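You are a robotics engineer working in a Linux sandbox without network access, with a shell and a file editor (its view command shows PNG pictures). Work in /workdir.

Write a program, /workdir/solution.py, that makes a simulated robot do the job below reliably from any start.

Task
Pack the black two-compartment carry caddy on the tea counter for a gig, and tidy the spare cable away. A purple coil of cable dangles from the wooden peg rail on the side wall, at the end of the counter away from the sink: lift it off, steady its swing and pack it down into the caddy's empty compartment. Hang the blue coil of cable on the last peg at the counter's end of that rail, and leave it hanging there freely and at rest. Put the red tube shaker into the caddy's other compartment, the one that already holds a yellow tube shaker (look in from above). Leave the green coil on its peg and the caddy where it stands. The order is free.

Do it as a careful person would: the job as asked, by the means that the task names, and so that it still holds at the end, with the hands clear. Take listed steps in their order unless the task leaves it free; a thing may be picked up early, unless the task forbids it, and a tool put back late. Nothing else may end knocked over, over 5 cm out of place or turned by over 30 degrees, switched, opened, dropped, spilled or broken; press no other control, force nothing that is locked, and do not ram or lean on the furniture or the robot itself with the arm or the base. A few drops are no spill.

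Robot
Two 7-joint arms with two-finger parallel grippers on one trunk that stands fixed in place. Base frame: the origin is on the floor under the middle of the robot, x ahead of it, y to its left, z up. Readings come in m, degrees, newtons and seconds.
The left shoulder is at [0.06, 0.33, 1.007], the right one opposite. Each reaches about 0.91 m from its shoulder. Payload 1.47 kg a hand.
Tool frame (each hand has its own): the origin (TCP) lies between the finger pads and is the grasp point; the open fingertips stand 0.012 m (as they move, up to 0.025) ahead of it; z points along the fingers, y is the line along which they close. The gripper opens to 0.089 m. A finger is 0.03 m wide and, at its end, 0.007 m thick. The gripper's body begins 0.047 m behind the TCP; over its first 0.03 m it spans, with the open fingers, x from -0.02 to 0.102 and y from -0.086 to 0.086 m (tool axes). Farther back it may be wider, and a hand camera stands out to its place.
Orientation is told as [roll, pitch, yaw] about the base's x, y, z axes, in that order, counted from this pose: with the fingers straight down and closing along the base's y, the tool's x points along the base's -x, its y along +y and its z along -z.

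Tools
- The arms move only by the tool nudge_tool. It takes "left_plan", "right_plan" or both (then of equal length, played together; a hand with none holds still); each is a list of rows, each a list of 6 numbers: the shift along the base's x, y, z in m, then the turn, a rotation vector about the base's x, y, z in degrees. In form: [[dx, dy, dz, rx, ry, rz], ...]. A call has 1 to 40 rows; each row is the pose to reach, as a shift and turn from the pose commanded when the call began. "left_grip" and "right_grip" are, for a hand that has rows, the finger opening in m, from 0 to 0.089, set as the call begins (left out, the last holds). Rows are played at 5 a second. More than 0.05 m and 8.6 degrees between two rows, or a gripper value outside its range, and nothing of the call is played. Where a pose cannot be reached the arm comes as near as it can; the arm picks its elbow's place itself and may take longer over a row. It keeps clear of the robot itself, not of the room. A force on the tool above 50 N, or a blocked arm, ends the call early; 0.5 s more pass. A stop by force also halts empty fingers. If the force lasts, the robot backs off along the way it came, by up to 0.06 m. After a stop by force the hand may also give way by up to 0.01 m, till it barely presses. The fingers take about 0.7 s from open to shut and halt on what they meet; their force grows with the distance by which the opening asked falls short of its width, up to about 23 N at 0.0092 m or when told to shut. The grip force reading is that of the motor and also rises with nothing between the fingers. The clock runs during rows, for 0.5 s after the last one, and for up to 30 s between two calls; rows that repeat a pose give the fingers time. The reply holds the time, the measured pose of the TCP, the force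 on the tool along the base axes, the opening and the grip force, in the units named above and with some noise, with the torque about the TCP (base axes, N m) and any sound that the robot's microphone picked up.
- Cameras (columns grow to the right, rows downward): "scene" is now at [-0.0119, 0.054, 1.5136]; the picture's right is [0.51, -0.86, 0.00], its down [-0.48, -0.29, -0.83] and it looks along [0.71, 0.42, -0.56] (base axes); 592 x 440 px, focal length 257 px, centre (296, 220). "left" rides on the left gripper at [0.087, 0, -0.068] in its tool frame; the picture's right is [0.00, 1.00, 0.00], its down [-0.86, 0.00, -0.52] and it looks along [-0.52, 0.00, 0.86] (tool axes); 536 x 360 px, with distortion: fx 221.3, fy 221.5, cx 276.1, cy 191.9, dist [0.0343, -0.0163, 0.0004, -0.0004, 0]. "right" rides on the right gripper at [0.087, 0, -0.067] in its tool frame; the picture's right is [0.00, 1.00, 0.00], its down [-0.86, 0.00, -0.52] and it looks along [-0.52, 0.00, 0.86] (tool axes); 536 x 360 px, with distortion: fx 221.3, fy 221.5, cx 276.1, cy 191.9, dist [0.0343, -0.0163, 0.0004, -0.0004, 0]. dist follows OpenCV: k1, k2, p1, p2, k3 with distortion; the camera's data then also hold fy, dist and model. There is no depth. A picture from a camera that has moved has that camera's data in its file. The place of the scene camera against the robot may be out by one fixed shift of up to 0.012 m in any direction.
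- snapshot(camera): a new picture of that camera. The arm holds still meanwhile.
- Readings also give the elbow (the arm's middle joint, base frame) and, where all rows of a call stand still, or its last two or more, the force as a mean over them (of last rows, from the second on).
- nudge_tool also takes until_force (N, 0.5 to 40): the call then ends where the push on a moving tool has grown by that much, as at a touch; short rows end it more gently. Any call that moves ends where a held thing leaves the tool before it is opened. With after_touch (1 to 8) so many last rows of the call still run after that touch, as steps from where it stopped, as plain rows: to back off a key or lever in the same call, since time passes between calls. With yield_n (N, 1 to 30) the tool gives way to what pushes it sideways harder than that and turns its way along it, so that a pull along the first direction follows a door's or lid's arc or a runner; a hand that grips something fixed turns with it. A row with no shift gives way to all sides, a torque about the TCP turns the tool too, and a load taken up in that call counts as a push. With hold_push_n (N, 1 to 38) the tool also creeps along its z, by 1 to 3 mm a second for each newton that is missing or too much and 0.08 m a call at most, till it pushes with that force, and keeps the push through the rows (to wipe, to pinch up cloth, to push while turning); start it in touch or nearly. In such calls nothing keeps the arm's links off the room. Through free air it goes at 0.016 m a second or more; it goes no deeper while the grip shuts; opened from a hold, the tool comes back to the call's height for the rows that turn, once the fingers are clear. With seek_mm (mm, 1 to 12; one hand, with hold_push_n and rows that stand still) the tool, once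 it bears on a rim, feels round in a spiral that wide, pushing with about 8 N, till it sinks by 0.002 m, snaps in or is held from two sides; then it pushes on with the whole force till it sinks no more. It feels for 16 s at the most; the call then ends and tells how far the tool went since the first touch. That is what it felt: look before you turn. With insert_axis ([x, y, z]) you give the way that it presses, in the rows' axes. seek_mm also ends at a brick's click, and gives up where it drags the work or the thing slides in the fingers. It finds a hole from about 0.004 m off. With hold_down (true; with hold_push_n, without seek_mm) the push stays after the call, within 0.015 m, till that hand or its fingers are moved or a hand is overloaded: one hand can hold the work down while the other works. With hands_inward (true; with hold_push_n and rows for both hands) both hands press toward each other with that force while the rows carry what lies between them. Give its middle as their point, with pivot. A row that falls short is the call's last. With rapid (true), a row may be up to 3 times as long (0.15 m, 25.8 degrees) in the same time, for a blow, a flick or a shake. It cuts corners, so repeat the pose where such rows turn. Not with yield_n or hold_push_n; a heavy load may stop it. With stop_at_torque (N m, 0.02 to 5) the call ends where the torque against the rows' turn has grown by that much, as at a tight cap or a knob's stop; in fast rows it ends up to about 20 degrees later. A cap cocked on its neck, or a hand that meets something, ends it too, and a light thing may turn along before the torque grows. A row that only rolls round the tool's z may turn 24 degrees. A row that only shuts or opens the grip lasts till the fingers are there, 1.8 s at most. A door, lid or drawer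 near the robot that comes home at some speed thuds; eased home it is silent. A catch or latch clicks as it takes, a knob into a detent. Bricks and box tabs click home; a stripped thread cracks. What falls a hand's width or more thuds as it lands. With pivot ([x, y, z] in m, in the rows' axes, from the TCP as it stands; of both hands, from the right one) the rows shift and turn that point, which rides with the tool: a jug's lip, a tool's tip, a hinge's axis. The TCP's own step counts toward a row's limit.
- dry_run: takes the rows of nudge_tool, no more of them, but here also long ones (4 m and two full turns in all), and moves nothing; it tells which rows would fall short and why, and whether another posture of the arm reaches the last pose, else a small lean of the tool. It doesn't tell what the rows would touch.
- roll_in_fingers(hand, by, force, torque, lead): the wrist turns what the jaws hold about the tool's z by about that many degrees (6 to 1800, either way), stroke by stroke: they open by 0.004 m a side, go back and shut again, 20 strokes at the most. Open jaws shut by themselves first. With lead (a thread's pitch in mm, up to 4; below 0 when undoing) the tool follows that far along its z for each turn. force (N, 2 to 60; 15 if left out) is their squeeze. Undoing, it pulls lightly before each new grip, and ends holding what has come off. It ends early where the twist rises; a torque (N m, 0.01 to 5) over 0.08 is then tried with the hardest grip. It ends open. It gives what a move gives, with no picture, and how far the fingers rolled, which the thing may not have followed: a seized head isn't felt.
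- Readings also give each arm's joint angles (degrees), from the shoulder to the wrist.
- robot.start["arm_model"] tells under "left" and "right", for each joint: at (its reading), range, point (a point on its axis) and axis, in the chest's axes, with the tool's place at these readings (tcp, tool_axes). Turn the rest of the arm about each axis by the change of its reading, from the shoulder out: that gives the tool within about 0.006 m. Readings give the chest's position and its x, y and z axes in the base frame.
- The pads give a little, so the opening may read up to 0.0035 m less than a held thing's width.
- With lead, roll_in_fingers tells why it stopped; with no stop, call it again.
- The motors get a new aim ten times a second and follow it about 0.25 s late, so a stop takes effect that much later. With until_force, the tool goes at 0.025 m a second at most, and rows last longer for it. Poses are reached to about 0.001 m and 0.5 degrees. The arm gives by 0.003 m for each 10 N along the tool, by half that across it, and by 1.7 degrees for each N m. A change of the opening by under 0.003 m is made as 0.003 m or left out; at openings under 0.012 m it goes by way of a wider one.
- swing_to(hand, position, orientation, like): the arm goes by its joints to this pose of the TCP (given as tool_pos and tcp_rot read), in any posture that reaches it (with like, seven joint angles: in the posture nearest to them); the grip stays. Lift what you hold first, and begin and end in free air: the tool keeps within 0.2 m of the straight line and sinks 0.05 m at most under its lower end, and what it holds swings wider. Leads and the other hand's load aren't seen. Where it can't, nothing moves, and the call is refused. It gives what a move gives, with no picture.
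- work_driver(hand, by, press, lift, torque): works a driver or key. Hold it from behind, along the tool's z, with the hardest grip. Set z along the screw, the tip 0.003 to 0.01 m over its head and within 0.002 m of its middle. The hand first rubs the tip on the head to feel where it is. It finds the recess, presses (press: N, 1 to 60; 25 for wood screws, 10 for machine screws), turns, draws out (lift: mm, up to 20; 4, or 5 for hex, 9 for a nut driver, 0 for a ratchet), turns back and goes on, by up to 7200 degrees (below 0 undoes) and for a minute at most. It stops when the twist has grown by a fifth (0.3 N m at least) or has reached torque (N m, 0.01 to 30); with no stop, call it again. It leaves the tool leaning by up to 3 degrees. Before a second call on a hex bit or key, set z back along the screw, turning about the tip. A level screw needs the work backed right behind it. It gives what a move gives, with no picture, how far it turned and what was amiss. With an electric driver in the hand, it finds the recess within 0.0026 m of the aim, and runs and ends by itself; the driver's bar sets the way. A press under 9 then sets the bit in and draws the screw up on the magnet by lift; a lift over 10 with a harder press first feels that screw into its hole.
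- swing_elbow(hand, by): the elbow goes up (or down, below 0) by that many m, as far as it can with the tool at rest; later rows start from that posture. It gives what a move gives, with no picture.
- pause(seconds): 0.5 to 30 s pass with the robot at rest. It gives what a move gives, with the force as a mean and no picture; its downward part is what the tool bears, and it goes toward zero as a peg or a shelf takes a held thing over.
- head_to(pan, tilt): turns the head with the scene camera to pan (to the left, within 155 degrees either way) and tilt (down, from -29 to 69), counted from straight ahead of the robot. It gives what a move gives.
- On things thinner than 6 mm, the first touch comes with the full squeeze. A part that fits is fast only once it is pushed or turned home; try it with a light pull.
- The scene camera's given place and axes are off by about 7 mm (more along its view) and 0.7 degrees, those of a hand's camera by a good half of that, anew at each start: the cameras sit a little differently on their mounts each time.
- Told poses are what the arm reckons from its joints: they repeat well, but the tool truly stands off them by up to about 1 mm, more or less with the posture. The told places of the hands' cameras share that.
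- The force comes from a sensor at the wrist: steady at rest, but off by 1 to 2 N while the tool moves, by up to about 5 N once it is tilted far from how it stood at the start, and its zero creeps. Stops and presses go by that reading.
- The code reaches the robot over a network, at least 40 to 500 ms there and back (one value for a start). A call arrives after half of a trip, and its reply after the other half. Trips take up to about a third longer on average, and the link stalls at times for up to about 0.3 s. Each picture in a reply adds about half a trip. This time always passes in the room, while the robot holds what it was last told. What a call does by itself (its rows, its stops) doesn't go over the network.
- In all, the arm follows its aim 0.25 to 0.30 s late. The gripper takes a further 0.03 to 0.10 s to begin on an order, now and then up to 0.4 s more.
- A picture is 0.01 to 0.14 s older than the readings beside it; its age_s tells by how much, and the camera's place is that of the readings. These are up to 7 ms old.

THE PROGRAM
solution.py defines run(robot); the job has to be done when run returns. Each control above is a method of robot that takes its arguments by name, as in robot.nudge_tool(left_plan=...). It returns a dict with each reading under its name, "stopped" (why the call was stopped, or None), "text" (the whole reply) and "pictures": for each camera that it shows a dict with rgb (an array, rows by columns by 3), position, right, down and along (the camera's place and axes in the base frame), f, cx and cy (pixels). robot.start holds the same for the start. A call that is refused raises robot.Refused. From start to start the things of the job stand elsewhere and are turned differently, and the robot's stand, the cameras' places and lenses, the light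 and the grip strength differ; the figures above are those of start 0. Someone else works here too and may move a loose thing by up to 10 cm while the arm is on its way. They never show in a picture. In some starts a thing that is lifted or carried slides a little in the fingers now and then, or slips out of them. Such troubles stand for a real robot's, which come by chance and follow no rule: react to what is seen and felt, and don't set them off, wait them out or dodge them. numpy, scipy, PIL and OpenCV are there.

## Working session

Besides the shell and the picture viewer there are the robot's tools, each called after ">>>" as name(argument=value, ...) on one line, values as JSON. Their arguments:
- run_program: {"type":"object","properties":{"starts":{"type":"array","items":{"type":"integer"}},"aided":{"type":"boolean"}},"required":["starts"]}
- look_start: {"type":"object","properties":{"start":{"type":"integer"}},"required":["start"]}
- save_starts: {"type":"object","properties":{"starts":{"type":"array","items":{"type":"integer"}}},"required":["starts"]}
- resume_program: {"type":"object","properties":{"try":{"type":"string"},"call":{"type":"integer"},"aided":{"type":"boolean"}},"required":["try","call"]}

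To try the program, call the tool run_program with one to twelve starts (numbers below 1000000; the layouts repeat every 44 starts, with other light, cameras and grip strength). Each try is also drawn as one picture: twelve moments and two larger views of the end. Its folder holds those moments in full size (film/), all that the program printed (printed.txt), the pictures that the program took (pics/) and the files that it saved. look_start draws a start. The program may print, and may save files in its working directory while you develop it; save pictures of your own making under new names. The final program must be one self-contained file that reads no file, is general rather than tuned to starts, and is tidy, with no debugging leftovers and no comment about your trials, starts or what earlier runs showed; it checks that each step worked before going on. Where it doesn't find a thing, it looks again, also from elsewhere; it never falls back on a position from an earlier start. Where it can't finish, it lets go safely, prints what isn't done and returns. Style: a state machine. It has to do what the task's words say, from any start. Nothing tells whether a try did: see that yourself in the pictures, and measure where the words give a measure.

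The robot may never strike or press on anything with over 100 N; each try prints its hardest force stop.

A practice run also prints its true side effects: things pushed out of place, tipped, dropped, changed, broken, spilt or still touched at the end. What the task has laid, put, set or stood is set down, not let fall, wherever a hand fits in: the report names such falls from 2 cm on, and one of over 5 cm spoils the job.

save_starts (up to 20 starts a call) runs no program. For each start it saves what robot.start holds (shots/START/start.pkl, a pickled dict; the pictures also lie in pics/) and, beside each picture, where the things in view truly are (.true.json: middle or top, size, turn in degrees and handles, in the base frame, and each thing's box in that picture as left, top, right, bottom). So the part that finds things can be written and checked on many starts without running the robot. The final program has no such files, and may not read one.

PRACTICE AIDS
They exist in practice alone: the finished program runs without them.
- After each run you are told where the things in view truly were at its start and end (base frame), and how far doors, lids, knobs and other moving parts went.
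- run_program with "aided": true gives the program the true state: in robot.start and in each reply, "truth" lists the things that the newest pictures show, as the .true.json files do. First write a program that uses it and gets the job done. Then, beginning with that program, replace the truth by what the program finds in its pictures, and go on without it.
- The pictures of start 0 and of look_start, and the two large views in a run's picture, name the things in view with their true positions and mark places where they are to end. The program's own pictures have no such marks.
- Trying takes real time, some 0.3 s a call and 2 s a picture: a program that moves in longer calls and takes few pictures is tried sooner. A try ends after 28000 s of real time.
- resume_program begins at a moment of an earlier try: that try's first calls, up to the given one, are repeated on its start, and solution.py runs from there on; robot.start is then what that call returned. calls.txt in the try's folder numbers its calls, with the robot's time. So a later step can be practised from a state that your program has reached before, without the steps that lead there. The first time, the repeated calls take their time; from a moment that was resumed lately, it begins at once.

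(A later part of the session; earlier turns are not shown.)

```bash
cd /workdir; ls; ls dev; cat dev/build.sh; wc -l dev/p*.py
```

```text
dev
mont.py
pics
reach.py
runs
shots
solution.py
start0
tab.py
body.py
build.sh
c1.py
c2.py
c3.py
c4.py
c5.py
c6.py
c7.py
c8.py
cal.py
dbg.py
dl.py
e1.py
e2.py
e3.py
e4.py
e5.py
f1.py
f2.py
f3.py
f4.py
fake.py
g1.py
g2.py
g3.py
g4.py
g5.py
g6.py
k1.py
k10.py
k11.py
k12.py
k13.py
k2.py
k3.py
k4.py
k5.py
k6.py
k7.py
k8.py
k9.py
lay.py
layouts.pkl
lib.py
logw.py
m1.py
m2.py
m3.py
ov.py
p1_kin.py
p2_plan.py
p3_world.py
p4_see.py
p5_body.py
p6_scene.py
p7_job.py
r1.py
r10.py
r11.py
r12.py
r13.py
r14.py
r15.py
r16.py
r17.py
r18.py
r19.py
r2.py
r3.py
r4.py
r5.py
r6.py
r7.py
r8.py
r9.py
s1.py
s2.py
sh.py
t1.py
t2.py
t3.py
tr.py
viz.py
xlib.py
cd /workdir/dev; cat p1_kin.py p2_plan.py p3_world.py p4_see.py p5_body.py p6_scene.py p7_job.py > lib.py
if [ "$1" = final ]; then cp lib.py ../solution.py; else cat lib.py logw.py dbg.py > ../solution.py; fi
   190 dev/p1_kin.py
   387 dev/p2_plan.py
   277 dev/p3_world.py
   400 dev/p4_see.py
   105 dev/p5_body.py
   179 dev/p6_scene.py
   514 dev/p7_job.py
  2052 total
```

```bash
cd /workdir; cat dev/p1_kin.py dev/p2_plan.py
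```

```text
from functools import partial

import cv2
import numpy as np
from scipy import ndimage, optimize
from scipy.spatial.transform import Rotation

X, Y, Z = np.eye(3)
TOOL_DOWN = np.diag([-1.0, 1.0, -1.0])


# ---------------------------------------------------------------- geometry

def unit(v):
    v = np.asarray(v, float)
    return v / np.maximum(np.linalg.norm(v, axis=-1, keepdims=True), 1e-12)


def turn(axis, degrees):
    """Rotation matrix (or a stack of them) about one axis."""
    x, y, z = unit(axis)
    k = np.array([[0, -z, y], [z, 0, -x], [-y, x, 0]])
    a = np.radians(np.asarray(degrees, float))[..., None, None]
    return np.eye(3) + np.sin(a) * k + (1 - np.cos(a)) * (k @ k)


def pose(position=(0, 0, 0), rotation=np.eye(3)):
    t = np.eye(4)
    t[:3, :3], t[:3, 3] = rotation, position
    return t


def frame(z, x):
    """Axes with the given z, and with x as near to the given one as can be."""
    z = unit(z)
    x = unit(np.asarray(x, float) - z * np.dot(x, z))
    return np.column_stack([x, np.cross(z, x), z])


def shifted(t, by):
    return pose(t[:3, 3] + by, t[:3, :3])


def apply(t, points):
    return np.asarray(points, float) @ t[:3, :3].T + t[:3, 3]


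def difference(a, b):
    """Shift and rotation vector (degrees) that lead from pose a to pose b."""
    return b[:3, 3] - a[:3, 3], Rotation.from_matrix(b[:3, :3] @ a[:3, :3].T).as_rotvec(degrees=True)


def varied(base, changes):
    """Poses that are shifted and turned (degrees) from a base pose, in its own axes."""
    out = np.tile(np.eye(4), (len(changes), 1, 1))
    out[:, :3, 3], out[:, :3, :3] = changes[:, :3], Rotation.from_rotvec(changes[:, 3:], degrees=True).as_matrix()
    return base @ out


def between(a, b, step, angle):
    """Poses on the straight way from a (left out) to b."""
    shift, spin = difference(a, b)
    n = int(max(1, np.ceil(np.linalg.norm(shift) / step), np.ceil(np.linalg.norm(spin) / angle)))
    return [pose(a[:3, 3] + shift * s, Rotation.from_rotvec(spin * s, degrees=True).as_matrix() @ a[:3, :3])
            for s in np.arange(1, n + 1) / n]


def wrap(degrees):
    return (degrees + 180.0) % 360.0 - 180.0


# -------------------------------------------------------------- kinematics

class Arm:
    """Forward and inverse kinematics of one arm, from the robot's own arm model."""

    def __init__(self, name, model, chest):
        self.name = name
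        self.limits = np.array(model["range"], float)
        points, axes = np.array(model["point"], float), unit(model["axis"])
        tool = pose(model["tcp"], Rotation.from_matrix(np.array(model["tool_axes"]).T).as_matrix())
        for i, reading in enumerate(model["at"]):
            r = turn(axes[i], -reading)
            back = pose(points[i] - r @ points[i], r)
            points[i + 1:], axes[i + 1:] = apply(back, points[i + 1:]), axes[i + 1:] @ r.T
            tool = back @ tool
        self.mount = chest @ pose(points[1])
        self.axes = np.round(axes)
        self.points = (points - points[1]) * [1, 0, 1]
        self.tool = pose((tool[:3, 3] - points[1]) * [1, 0, 1], tool[:3, :3])
        self.side = self.axes[0, 2]
        self.bumps = []             # postures in which the arm was blocked

    @property
    def shoulder(self):
        return self.mount[:3, 3]

    def links(self, q):
        """Poses of the seven links and of the tool, for a stack of postures."""
        q = np.atleast_2d(q)
        out = np.empty((len(q), 8, 4, 4))
        t = self.mount
        step = np.tile(np.eye(4), (len(q), 1, 1))
        for i in range(7):
            r = turn(self.axes[i], q[:, i])
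            step[:, :3, :3], step[:, :3, 3] = r, self.points[i] - r @ self.points[i]
            t = out[:, i] = t @ step
        out[:, 7] = t @ self.tool
        return out

    def tool_at(self, q):
        return self.links(q)[0, 7]

    def elbow(self, links):
        return links[:, 3, :3, :3] @ self.points[3] + links[:, 3, :3, 3]

    def jacobian(self, links):
        axes = np.einsum("nkij,kj->nki", links[:, :7, :3, :3], self.axes)
        points = np.einsum("nkij,kj->nki", links[:, :7, :3, :3], self.points) + links[:, :7, :3, 3]
        arms = links[:, 7:, :3, 3] - points
        return np.concatenate([np.cross(axes, arms), axes], axis=2).transpose(0, 2, 1)

    def slack(self, q):
        """Degrees that are left to the nearest joint limit."""
        return np.minimum(q - self.limits[:, 0], self.limits[:, 1] - q).min(axis=-1)

    def lameness(self, q):
        """Degrees to the nearest posture in which some small move of the tool takes a large one of the joints."""
        shoulder, wrist = (np.hypot(q[:, bend], 0.5 * (np.abs(q[:, roll]) - 90)) for bend, roll in ((1, 2), (5, 4)))
        return np.minimum(np.minimum(shoulder, wrist), np.hypot(q[:, 1], q[:, 5]))

    def reserve(self, targets, elbow):
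        """How much farther than these tool poses the arm reaches with its elbow at this angle."""
        span = np.linalg.norm(self.points[3] + turn(self.axes[3], elbow) @ (self.points[5] - self.points[3]))
        wrist = (self.points[5] - self.tool[:3, 3]) @ self.tool[:3, :3]
        shoulder = np.einsum("...ji,...j->...i", targets[..., :3, :3], self.shoulder - targets[..., :3, 3])
        return span - np.hypot(np.linalg.norm(shoulder[..., :2], axis=-1) - np.linalg.norm(wrist[:2]), shoulder[..., 2] - wrist[2])

    def postures(self, targets, spacing=8.0):
        """All postures for a stack of tool poses, the last joint being sampled; and whose they are."""
        targets = np.linalg.inv(self.mount) @ np.reshape(targets, (-1, 4, 4))
        rolls = np.arange(-168.0, 169.0, spacing)
        owner, q7 = np.repeat(np.arange(len(targets)), len(rolls)), np.tile(rolls, len(targets))
        r6 = targets[owner, :3, :3] @ self.tool[:3, :3].T @ turn(self.axes[6], -q7)
        wrist = targets[owner, :3, 3] + r6 @ (self.points[5] - self.tool[:3, 3])
        upper, fore = self.points[3], self.points[5] - self.points[3]
        span = np.linalg.norm(wrist, axis=1)
        a, b = upper @ fore, upper @ np.cross(self.axes[3], fore)
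        cosine = (span ** 2 - upper @ upper - fore @ fore) / (2 * np.hypot(a, b))
        ok = np.abs(cosine) < 1
        owner, q7, r6, wrist, cosine = owner[ok], q7[ok], r6[ok], wrist[ok], cosine[ok]
        found = []
        for bend in (1, -1):
            q4 = np.degrees(np.arctan2(b, a) + bend * np.arccos(cosine)) % 360
            r4 = turn(self.axes[3], q4)
            u0, u = unit(upper + r4 @ fore), unit(wrist)
            v0, axis5, axis6 = np.cross(Y, u0), r4 @ self.axes[4], r6 @ self.axes[5]
            along = np.sum(axis6 * u, axis=1)
            across = axis6 - along[:, None] * u
            lean = -np.sum(axis5 * u0, axis=1) * along / (np.sum(axis5 * v0, axis=1) * np.linalg.norm(across, axis=1) + 1e-12)
            for swivel in (1, -1):
                sine = swivel * np.sqrt(np.maximum(1 - lean ** 2, 0))
                v = lean[:, None] * unit(across) + sine[:, None] * np.cross(u, unit(across))
                r3 = np.stack([u, v, np.cross(u, v)], axis=2) @ np.stack([u0, v0, np.cross(u0, v0)], axis=1)
                r56 = (r3 @ r4).transpose(0, 2, 1) @ r6
                q5 = np.degrees(np.arctan2(-r56[:, 0, 1], r56[:, 1, 1])) * self.axes[4, 2]
                q6 = np.degrees(np.arctan2(-r56[:, 2, 0], r56[:, 2, 2])) * self.axes[5, 1]
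                for s in (1, -1):
                    q1 = np.degrees(np.arctan2(s * r3[:, 1, 2], s * r3[:, 0, 2])) * self.axes[0, 2]
                    q2 = np.degrees(s * np.arccos(np.clip(r3[:, 2, 2], -1, 1))) * self.axes[1, 1]
                    q3 = np.degrees(np.arctan2(s * r3[:, 2, 1], -s * r3[:, 2, 0])) * self.axes[2, 2]
                    q = np.column_stack([q1, q2, q3, q4, q5, q6, q7])
                    ok = (np.abs(lean) < 1) & (self.slack(q) > 6)
                    found.append((q[ok], owner[ok]))
        return np.concatenate([f[0] for f in found]), np.concatenate([f[1] for f in found])

    def follow(self, q, targets, tries=5):
        """The postures nearest to q that reach the target poses, and what is missing (m)."""
        q = np.array(np.atleast_2d(q), float)
        targets = np.broadcast_to(targets, (len(q), 4, 4))
        for attempt in range(tries + 1):
            links = self.links(q)
            spin = Rotation.from_matrix(targets[:, :3, :3] @ links[:, 7, :3, :3].transpose(0, 2, 1)).as_rotvec()
            error = np.hstack([targets[:, :3, 3] - links[:, 7, :3, 3], 0.3 * spin])
            missing = np.linalg.norm(error, axis=1)
            if attempt == tries or missing.max() < 2e-4:
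                return q, missing
            j = self.jacobian(links) * np.array([1, 1, 1, 0.3, 0.3, 0.3])[:, None]
            jt = j.transpose(0, 2, 1)
            q += np.clip(np.degrees(jt @ np.linalg.solve(j @ jt + 1e-4 * np.eye(6), error[..., None]))[..., 0], -12, 12)


# --------------------------------------------------------------- clearance

# Balls that wrap the right arm (link, x, y, z, radius) with all joints at zero; the left one mirrors it.
ARM_BALLS = np.array([
    [0, 0, 0, -0.2, 0.06], [0, 0, 0, -0.1, 0.06], [0, 0, 0, 0, 0.06],
    [1, 0, 0.068, 0, 0.058], [1, 0, 0.063, 0.055, 0.061], [1, 0, 0.064, 0.104, 0.059], [1, 0, 0.004, 0.112, 0.057],
    [2, 0, 0, 0.18, 0.05], [2, 0.006, 0.009, 0.232, 0.053], [2, 0.02, 0.021, 0.272, 0.052], [2, 0.045, 0.022, 0.294, 0.051],
    [3, 0.05, -0.018, 0.293, 0.048], [3, 0.051, -0.069, 0.294, 0.051], [3, 0.016, -0.062, 0.332, 0.058],
    [3, -0.018, -0.057, 0.373, 0.057], [3, -0.026, -0.008, 0.368, 0.055], [3, -0.024, 0, 0.432, 0.052],
    [4, -0.025, 0, 0.494, 0.048], [4, -0.025, -0.036, 0.543, 0.047], [4, -0.025, -0.052, 0.588, 0.044],
    [4, -0.025, -0.052, 0.634, 0.045],
    [5, -0.03, 0.016, 0.636, 0.051], [5, -0.093, 0, 0.634, 0.049], [5, -0.067, 0.008, 0.661, 0.048], [5, -0.099, 0, 0.686, 0.046]])
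MOVING, UPPER_ARM, FOREARM, WRIST = slice(3, None), slice(11), slice(15, 19), slice(19, None)
MAX_OPENING = 0.089
STRETCHED = 33.0            # the elbow's angle below which the arm is too near to straight
ARM_ROOM = 0.015            # least distance from the arm's links to anything, on the way
ARM_SQUEEZE = 0.005         # the same where the fingers work, if there is no better way
ARM_COMFORT = 0.05
HAND_ROOM = 0.018           # least distance from the hand and its load to anything, on the way


def fingertip(opening):
    """How far the fingertips stand ahead of the grasp point."""
    return 0.012 + 0.013 * (1 - (opening / MAX_OPENING) ** 2)


def hand_balls(opening, tips=True):
    """Balls (x, y, z, radius) that wrap the gripper and its camera, in the tool's frame."""
    tip, half = fingertip(opening), opening / 2
    balls = [[0, 0, -0.16, 0.04], [0.087, 0, -0.078, 0.022], [0.055, 0, -0.1, 0.014],
             [-0.036, 0, -0.097, 0.024], [0, 0, -0.067, 0.021]]
    for s in (1, -1):
        balls += [[0, s * 0.044, -0.16, 0.014], [0, s * 0.017, -0.125, 0.036], [0, s * 0.024, -0.095, 0.029],
                  [0, s * 0.032, -0.067, 0.021], [0, s * (half + 0.029), tip - 0.074, 0.015],
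                  [0, s * (half + 0.014), tip - 0.052, 0.015]]
        balls += [[x, s * (half + 0.004), tip - back, 0.007]
                  for x in (-0.009, 0.009) for back in ((0.006, 0.02, 0.034) if tips else (0.034,))]
    return np.array(balls)


def carried(tools, balls):
    """Centres of balls that ride on a stack of poses."""
    return balls[:, :3] @ tools[:, :3, :3].transpose(0, 2, 1) + tools[:, None, :3, 3]


def box(place, low, high, rounding=0.0):
    """An obstacle: the box between two corners in the frame place, with rounded upright edges."""
    low, high = np.array(low, float), np.array(high, float)
    return place @ pose((low + high) / 2), (high - low) / 2, rounding


class Obstacles:
    """Boxes and balls to keep clear of; all of them count as smaller by the leeway."""

    def __init__(self, boxes, balls=(), leeway=0.0):
        self.boxes, self.leeway = boxes, leeway
        self.balls = np.array(balls, np.float32).reshape(-1, 4)

    def gap(self, centres, radii, enough=0.08):
        """Least free distance of each set of balls; centres is sets x balls x 3."""
        if not len(centres):
            return np.zeros(0)
        points = np.ascontiguousarray(centres.reshape(-1, 3).T, np.float32)
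        low, high = points.min(axis=1), points.max(axis=1)
        reach = enough + radii.max()
        distance = np.full(points.shape[1], reach, np.float32)
        for place, half, rounding in self.boxes:
            extent = np.abs(place[:3, :3]) @ half + reach
            if (place[:3, 3] - extent > high).any() or (place[:3, 3] + extent < low).any():
                continue
            inward = place[:3, :3].T
            d = np.abs(inward.astype(np.float32) @ points - (inward @ place[:3, 3:]).astype(np.float32))
            d -= (half - [rounding, rounding, 0]).astype(np.float32)[:, None]
            a, b = np.maximum(d[0], 0), np.maximum(d[1], 0)
            side = np.sqrt(a * a + b * b) + np.minimum(np.maximum(d[0], d[1]), 0) - np.float32(rounding)
            a, b = np.maximum(side, 0), np.maximum(d[2], 0)
            np.minimum(distance, np.sqrt(a * a + b * b) + np.minimum(np.maximum(side, d[2]), 0), out=distance)
        for ball in self.balls:
            if (ball[:3] - ball[3] - reach < high).all() and (ball[:3] + ball[3] + reach > low).all():
                d = points - ball[:3, None]
                np.minimum(distance, np.sqrt(d[0] * d[0] + d[1] * d[1] + d[2] * d[2]) - ball[3], out=distance)
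        return np.minimum((distance.reshape(len(centres), -1) - radii).min(axis=1) + self.leeway, enough)

    def gap_along(self, ways, balls):
        """Least free distance of balls that ride along each way (a stack of equally many poses)."""
        if not len(ways):
            return np.zeros(0)
        tools = np.concatenate([ways[:, :1]] + [blend(ways[:, i], ways[:, i + 1], 0.015, 6)
                                                for i in range(ways.shape[1] - 1)], axis=1)
        return self.gap(carried(tools.reshape(-1, 4, 4), balls), balls[:, 3]).reshape(len(ways), -1).min(axis=1)


def blend(starts, ends, step, angle):
    """Equally many poses on each of the straight ways from starts (left out) to ends."""
    shift = ends[:, :3, 3] - starts[:, :3, 3]
    spin = Rotation.from_matrix(ends[:, :3, :3] @ starts[:, :3, :3].transpose(0, 2, 1)).as_rotvec()
    n = int(np.ceil(max(np.linalg.norm(shift, axis=1).max() / step,
                        np.degrees(np.linalg.norm(spin, axis=1).max()) / angle, 1)))
    share = (np.arange(1, n + 1) / n)[None, :, None]
    out = np.tile(np.eye(4), (len(starts), n, 1, 1))
    turns = Rotation.from_rotvec((spin[:, None] * share).reshape(-1, 3)).as_matrix().reshape(len(starts), n, 3, 3)
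    out[:, :, :3, :3] = turns @ starts[:, None, :3, :3]
    out[:, :, :3, 3] = starts[:, None, :3, 3] + shift[:, None] * share
    return out


def arm_centres(arm, links):
    own = links[:, ARM_BALLS[:, 0].astype(int)]
< truncated lines 301-318 >
...afterwards.
    """

    def __init__(self, parts, work=0, most=120):
        ways, costs = (np.concatenate(column) for column in zip(*parts))
        best = np.argsort(costs)[:min(most, np.isfinite(costs).sum())]
        self.ways, self.costs, self.work, self.sequel = ways[best], costs[best], work, ()

    def shun(self, failures):
        """Raises the cost of the ways whose fingers work at or near one of these tool poses."""
        for failure in failures:
            off = self.ways[:, self.work] - failure
            for point, reach in (([0, 0, 0, 1], 0.014), ([0, 0, -0.1, 1], 0.025)):
                self.costs += 1.2 * np.exp(-np.sum((off @ point) ** 2, axis=1) / reach ** 2)
        return self

    def cost(self, which, q, ease):
        """What these ways cost when they are begun in these postures."""
        onward = np.linalg.norm(q[:, None] - self.sequel, axis=2).min(axis=1) / 120 if len(self.sequel) else 0
        return self.costs[which] + discomfort(ease) + onward


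class Route:
    """Steps (tool poses, and rises of the elbow), the posture at their end, and the least ease and gap on the way."""

    def __init__(self, q, steps=(), length=0.0, ease=1.0, gap=1.0):
        self.q, self.steps, self.length, self.ease, self.gap, self.uses = q, steps, length, ease, gap, 0
        self.cost = length + 0.7 * discomfort(ease) + 0.5 * discomfort(gap)

    def then(self, step, q, length, ease, gap):
        return Route(q, (*self.steps, step), self.length + length, min(self.ease, ease), min(self.gap, gap))


class Planner:
    """Finds moves of one arm that keep clear of the room.

    The robot follows a straight move of the tool with the least motion of its joints, and it can swing
    its elbow up or down in between. Both are played through here before they are asked for.
    """

    def __init__(self, arm, obstacles, hand, thorough=False):
        self.arm, self.obstacles, self.hand, self.thorough = arm, obstacles, hand, thorough
        self.random = np.random.default_rng(0)

    def scatter(self, poses, costs, spread, copies):
        """Poses and their costs; for a thorough search also copies that are off by up to the spread, in their own axes."""
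        which = np.repeat(np.arange(len(poses)), copies * self.thorough)
        changes = np.random.default_rng(0).uniform(-1, 1, (len(which), 6))
        costs = np.broadcast_to(costs, len(poses))
        return (np.concatenate([poses, varied(poses[which], changes * spread)]),
                np.concatenate([costs, costs[which] + np.mean(changes ** 2, axis=1)]))

    def gaps(self, ways, balls):
        """Least free distance of balls that ride along each way; below zero also where the way is out of reach."""
        gap = np.where(self.arm.reserve(ways, STRETCHED).min(axis=1) > 0.002, 1.0, -1.0)
        for part in [ways[:, i:i + 1] for i in range(ways.shape[1])] + [ways] * (ways.shape[1] > 1):
            gap[gap > 0] = np.minimum(gap[gap > 0], self.obstacles.gap_along(part[gap > 0], balls))
        return gap

    def ease(self, links, q):
        """How freely the arm stands, in m: the least of its distances and of its joints' reserves."""
        centres, radii = arm_centres(self.arm, links), ARM_BALLS[:, 4]
        ease = np.minimum(self.obstacles.gap(centres[:, MOVING], radii[MOVING]), 0.003 * (self.arm.slack(q) - 3))
        ease = np.minimum(ease, np.minimum(ARM_ROOM + 0.002 * (q[:, 3] - STRETCHED), 0.004 * self.arm.lameness(q)))
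        for bump in self.arm.bumps:
            ease = np.minimum(ease, 0.001 * np.linalg.norm((q - bump)[:, :5], axis=1))
        coarse = self.hand[self.hand[:, 3] > 0.01]
        upper, fore, wrist = ((centres[:, part], radii[part]) for part in (UPPER_ARM, FOREARM, WRIST))
        hand = carried(links[:, 7], coarse), coarse[:, 3]
        return np.min([ease, apart(upper, wrist) - 0.008, apart(upper, hand) - 0.008, apart(fore, hand)], axis=0)

    def glide(self, q, ends, with_hand):
        """Plays straight moves through: the postures at their ends, the arm's ease and the hand's gap."""
        tools = blend(self.arm.links(q)[:, 7], ends, 0.03, 6)
        trail, lost = [], np.zeros(len(q), bool)
        for i in range(tools.shape[1]):
            after, missing = self.arm.follow(q, tools[:, i], 2)
            lost |= (missing > 0.002) | (np.abs(after - q).max(axis=1) > 16)
            q = after
            trail.append(q)
        ease, gap = np.full(len(q), -1.0), np.full(len(q), 1.0)
        trail = np.stack(trail, axis=1)
        lost |= (self.arm.slack(trail).min(axis=1) < 6) | (trail[:, :, 3].min(axis=1) < STRETCHED - 3)
        if not lost.all():
            trail = trail[~lost].reshape(-1, 7)
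            links = self.arm.links(trail)
            ease[~lost] = self.ease(links, trail).reshape(-1, tools.shape[1]).min(axis=1)
            if with_hand:
                gaps = self.obstacles.gap(carried(links[:, 7], self.hand), self.hand[:, 3])
                gap[~lost] = gaps.reshape(-1, tools.shape[1]).min(axis=1)
        return q, ease, gap

    def swivel(self, q, wanted):
        """Plays a swing of the elbow towards the wanted postures through: postures, rise and ease."""
        first, links = q, self.arm.links(q)
        tools, heights = links[:, 7], self.arm.elbow(links)[:, 2]
        ease, going, sense = np.full(len(q), 1.0), np.ones(len(q), bool), None
        for _ in range(16):
            free = np.linalg.svd(self.arm.jacobian(links))[2][:, -1]
            due = np.sum(free * (wanted - q), axis=1)
            after = self.arm.follow(q + 6 * np.sign(due)[:, None] * free, tools, 1)[0]
            next_links = self.arm.links(after)
            rise = self.arm.elbow(next_links)[:, 2] - self.arm.elbow(links)[:, 2]
            sense = np.sign(rise) if sense is None else sense
            going &= (np.abs(due) > 5) & (rise * sense > 0.002) & (self.arm.slack(after) > 8)
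            if not going.any():
                break
            q = np.where(going[:, None], after, q)
            links = np.where(going[:, None, None, None], next_links, links)
            ease[going] = np.minimum(ease[going], self.ease(links[going], q[going]))
        rise = self.arm.elbow(links)[:, 2] - heights
        worth = np.abs(rise) > 0.012
        return np.where(worth[:, None], q, first), np.where(worth, rise, 0), np.where(worth, ease, 1.0)

    def through(self, q, ways):
        """The arm's ease along each way, begun in posture q at its first pose."""
        ease = self.ease(self.arm.links(q), q)
        for i in range(1, ways.shape[1]):
            q, part, _ = self.glide(q, ways[:, i], False)
            ease = np.minimum(ease, part)
        return ease

    def entries(self, choices, most=60):
        """Postures from which the arm can run through the ways: postures, whose they are, and their costs."""
        ways = choices.ways
        q, owner = self.arm.postures(ways[:, 0])
        keep = q[:, 3] > STRETCHED
        q, owner = q[keep], owner[keep]
        for i in range(1, ways.shape[1]):
            keep = np.isin(owner, self.arm.postures(ways[:, i], 12.0)[1])
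            q, owner = q[keep], owner[keep]
        if len(q):
            ease = self.ease(self.arm.links(q), q)
            rank = choices.cost(owner, q, ease) + 0.5 * self.random.random(len(q))
            keep = [i for i in np.argsort(rank) if ease[i] > ARM_ROOM][:most]
            q, owner = q[keep], owner[keep]
        if not len(q):
            return q, owner, np.zeros(0)
        ease = self.through(q, ways[owner])
        keep = ease > ARM_SQUEEZE
        return q[keep], owner[keep], choices.cost(owner, q, ease)[keep]

    def price(self, choices, most=60):
        """The cost of the best way that the arm can take at all."""
        return min(self.entries(choices, most)[2], default=np.inf) if len(choices.costs) else np.inf

    def step_over(self, q0, choices):
        """A route of one short step, if some way begins close by and is nearly as good as any."""
        here, ways = self.arm.tool_at(q0), choices.ways
        far = np.array([np.linalg.norm(shift) + np.linalg.norm(spin) / 300
                        for shift, spin in (difference(here, way[0]) for way in ways)])
        near = np.flatnonzero(far < 0.09)
        if not len(near):
            return None
        q, ease, gap = self.glide(np.tile(q0, (len(near), 1)), ways[near, 0], True)
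        ease = np.minimum(ease, self.through(q, ways[near]))
        cost = np.where((ease > 0.8 * ARM_SQUEEZE) & (gap > 0.005), choices.cost(near, q, ease) + 8 * far[near], np.inf)
        which = near[np.argmin(cost)]
        return ([ways[which, 0]], which) if cost.min() < min(self.price(choices), 20) + 1.2 else None

    def route(self, q0, choices, rounds=45, width=60):
        """Steps that lead from posture q0 to the start of one of the ways, and which way that is.

        A tree of routes grows towards the postures in which the ways can be begun, and strays more from round to round.
        """
        short = self.step_over(q0, choices)
        if short:
            return short
        goals, owner, price = self.entries(choices, 500)
        if not len(goals):
            return None
        needs, random = self.needs(q0, 1, 0.002), self.random
        price = price + np.linalg.norm(goals - q0, axis=1) / 200
        tree, best = [Route(q0)], (np.inf, None, None)
        tree += filter(None, self.swing(tree * 12, q0 + random.normal(0, 40, (12, 7)), needs))
        for attempt in range(rounds):
            pick = np.argmin(price - random.gumbel(0, 0.15 + 0.02 * attempt, (width, len(goals))), axis=1)
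            left = np.linalg.norm(np.array([route.q for route in tree]) - goals[pick, None], axis=2) / 100
            promise = left + [0.6 * route.cost + 0.015 * route.uses for route in tree] - random.gumbel(0, 0.1, left.shape)
            parents = [tree[i] for i in np.argmin(promise, axis=1)]
            last = random.random(width) < (0.5 if attempt else 0.2)
            wanted, ends = self.aims(parents, goals[pick], choices.ways[owner[pick], 0], last, min(0.5 + 0.1 * attempt, 2))
            grown = self.extend(parents, ends, needs)
            alive = [i for i, route in enumerate(grown) if route]
            if not alive:
                continue
            grown = [grown[i] for i in alive]
            grown += self.swing(grown, wanted[alive], needs)
            tree += filter(None, grown)
            arrived = [(route, owner[pick[i]]) for route, i in zip(grown, 2 * alive) if route and last[i]]
            if arrived:
                q, which = np.array([route.q for route, _ in arrived]), np.array([way for _, way in arrived])
                ease = self.through(q, choices.ways[which])
                costs = np.where(ease > ARM_SQUEEZE, choices.cost(which, q, ease) + [route.cost for route, _ in arrived], np.inf)
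                i = np.argmin(costs)
                best = min(best, (costs[i], arrived[i][0].steps, which[i]), key=lambda found: found[0])
            if best[0] < price.min() + 0.4 + 0.1 * attempt or (best[1] and attempt >= 16):
                break
        return best[1] and (list(best[1]), best[2])

    def aims(self, routes, goals, starts, last, spread):
        """For each route, a posture and a tool pose to go on to: the goal's if it is the last step, else ones on the way."""
        q, n = np.array([route.q for route in routes]), len(routes)
        share, scale = self.random.uniform(0.2, 0.7, (n, 1)), spread * self.random.random((n, 1))
        wanted = q + (goals - q) * share + scale * self.random.normal(0, 25, q.shape)
        here, ends = self.arm.links(q)[:, 7, :3, 3], self.arm.links(wanted)[:, 7]
        line = here + (starts[:, :3, 3] - here) * share
        ends[:, :3, 3] = (line + self.random.random((n, 1)) ** 2 * (ends[:, :3, 3] - line)
                          + scale * self.random.normal(0.04 * Z, 0.1, line.shape))
        return np.where(last[:, None], goals, wanted), np.where(last[:, None, None], starts, ends)

    def extend(self, routes, ends, needs):
        """The routes with a straight move added; None for those that don't keep clear."""
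        q = np.array([route.q for route in routes])
        after, ease, gap = self.glide(q, ends, True)
        lengths = (np.linalg.norm(ends[:, :3, 3] - self.arm.links(q)[:, 7, :3, 3], axis=1)
                   + np.linalg.norm(after - q, axis=1) / 400 + 0.05)
        for route in routes:
            route.uses += 1
        return [route.then(ends[i], after[i], lengths[i], ease[i], gap[i]) if ease[i] > needs[0] and gap[i] > needs[1] else None
                for i, route in enumerate(routes)]

    def swing(self, routes, wanted, needs):
        """The routes with a swing of the elbow added; None for those where it is of no use or doesn't keep clear."""
        q, rise, ease = self.swivel(np.array([route.q for route in routes]), wanted)
        return [route.then(float(rise[i]), q[i], 0.12, ease[i], 1.0) if rise[i] and ease[i] > needs[0] else None
                for i, route in enumerate(routes)]

    def needs(self, q, share, leeway):
        """The ease and the gap that a move from this posture has to keep: the usual ones, or nearly what it has now."""
        links = self.arm.links(q)
        gap = self.obstacles.gap(carried(links[:, 7], self.hand), self.hand[:, 3])[0]
        return min(share * ARM_ROOM, self.ease(links, q[None])[0] - leeway), min(share * HAND_ROOM, gap - leeway)

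    def escape(self, q0):
        """The end of a short straight move that takes the hand out of a tight place, or None."""
        here, count = self.arm.tool_at(q0), 160
        spins = Rotation.from_rotvec(self.random.normal(0, 8, (count, 3)) * self.random.random((count, 1)), degrees=True)
        shifts = 0.08 * unit(unit(Z - here[:3, 2]) + self.random.normal(0, 0.6, (count, 3)))
        ends = np.array([pose(here[:3, 3] + shift, spin @ here[:3, :3]) for shift, spin in zip(shifts, spins.as_matrix())])
        _, ease, gap = self.glide(np.tile(q0, (count, 1)), ends, True)
        need_ease, need_gap = self.needs(q0, 1, 0.003)
        room = self.obstacles.gap(carried(ends, self.hand), self.hand[:, 3]) + gap + np.minimum(ease, 0.03)
        ok = (ease > need_ease) & (gap > need_gap)
        return ends[np.argmax(np.where(ok, room, -1))] if ok.any() else None

    def holds(self, q, steps, way):
        """Whether the tool steps of a route, up to the next swing of the elbow, keep clear from posture q."""
        (need_ease, need_gap), q = self.needs(q, 0.7, 0.004), q[None]
        for step in steps:
            if isinstance(step, float):
                return True
            q, ease, gap = self.glide(q, step[None], True)
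            if ease[0] < need_ease or gap[0] < need_gap:
                return False
        return self.through(q, way[None])[0] > 0.6 * ARM_SQUEEZE


def discomfort(distance):
    return 1.5 * (1 - np.clip(distance / ARM_COMFORT, 0, 1)) ** 2 + 2 * (1 - np.clip(distance / ARM_ROOM, 0, 1))
```

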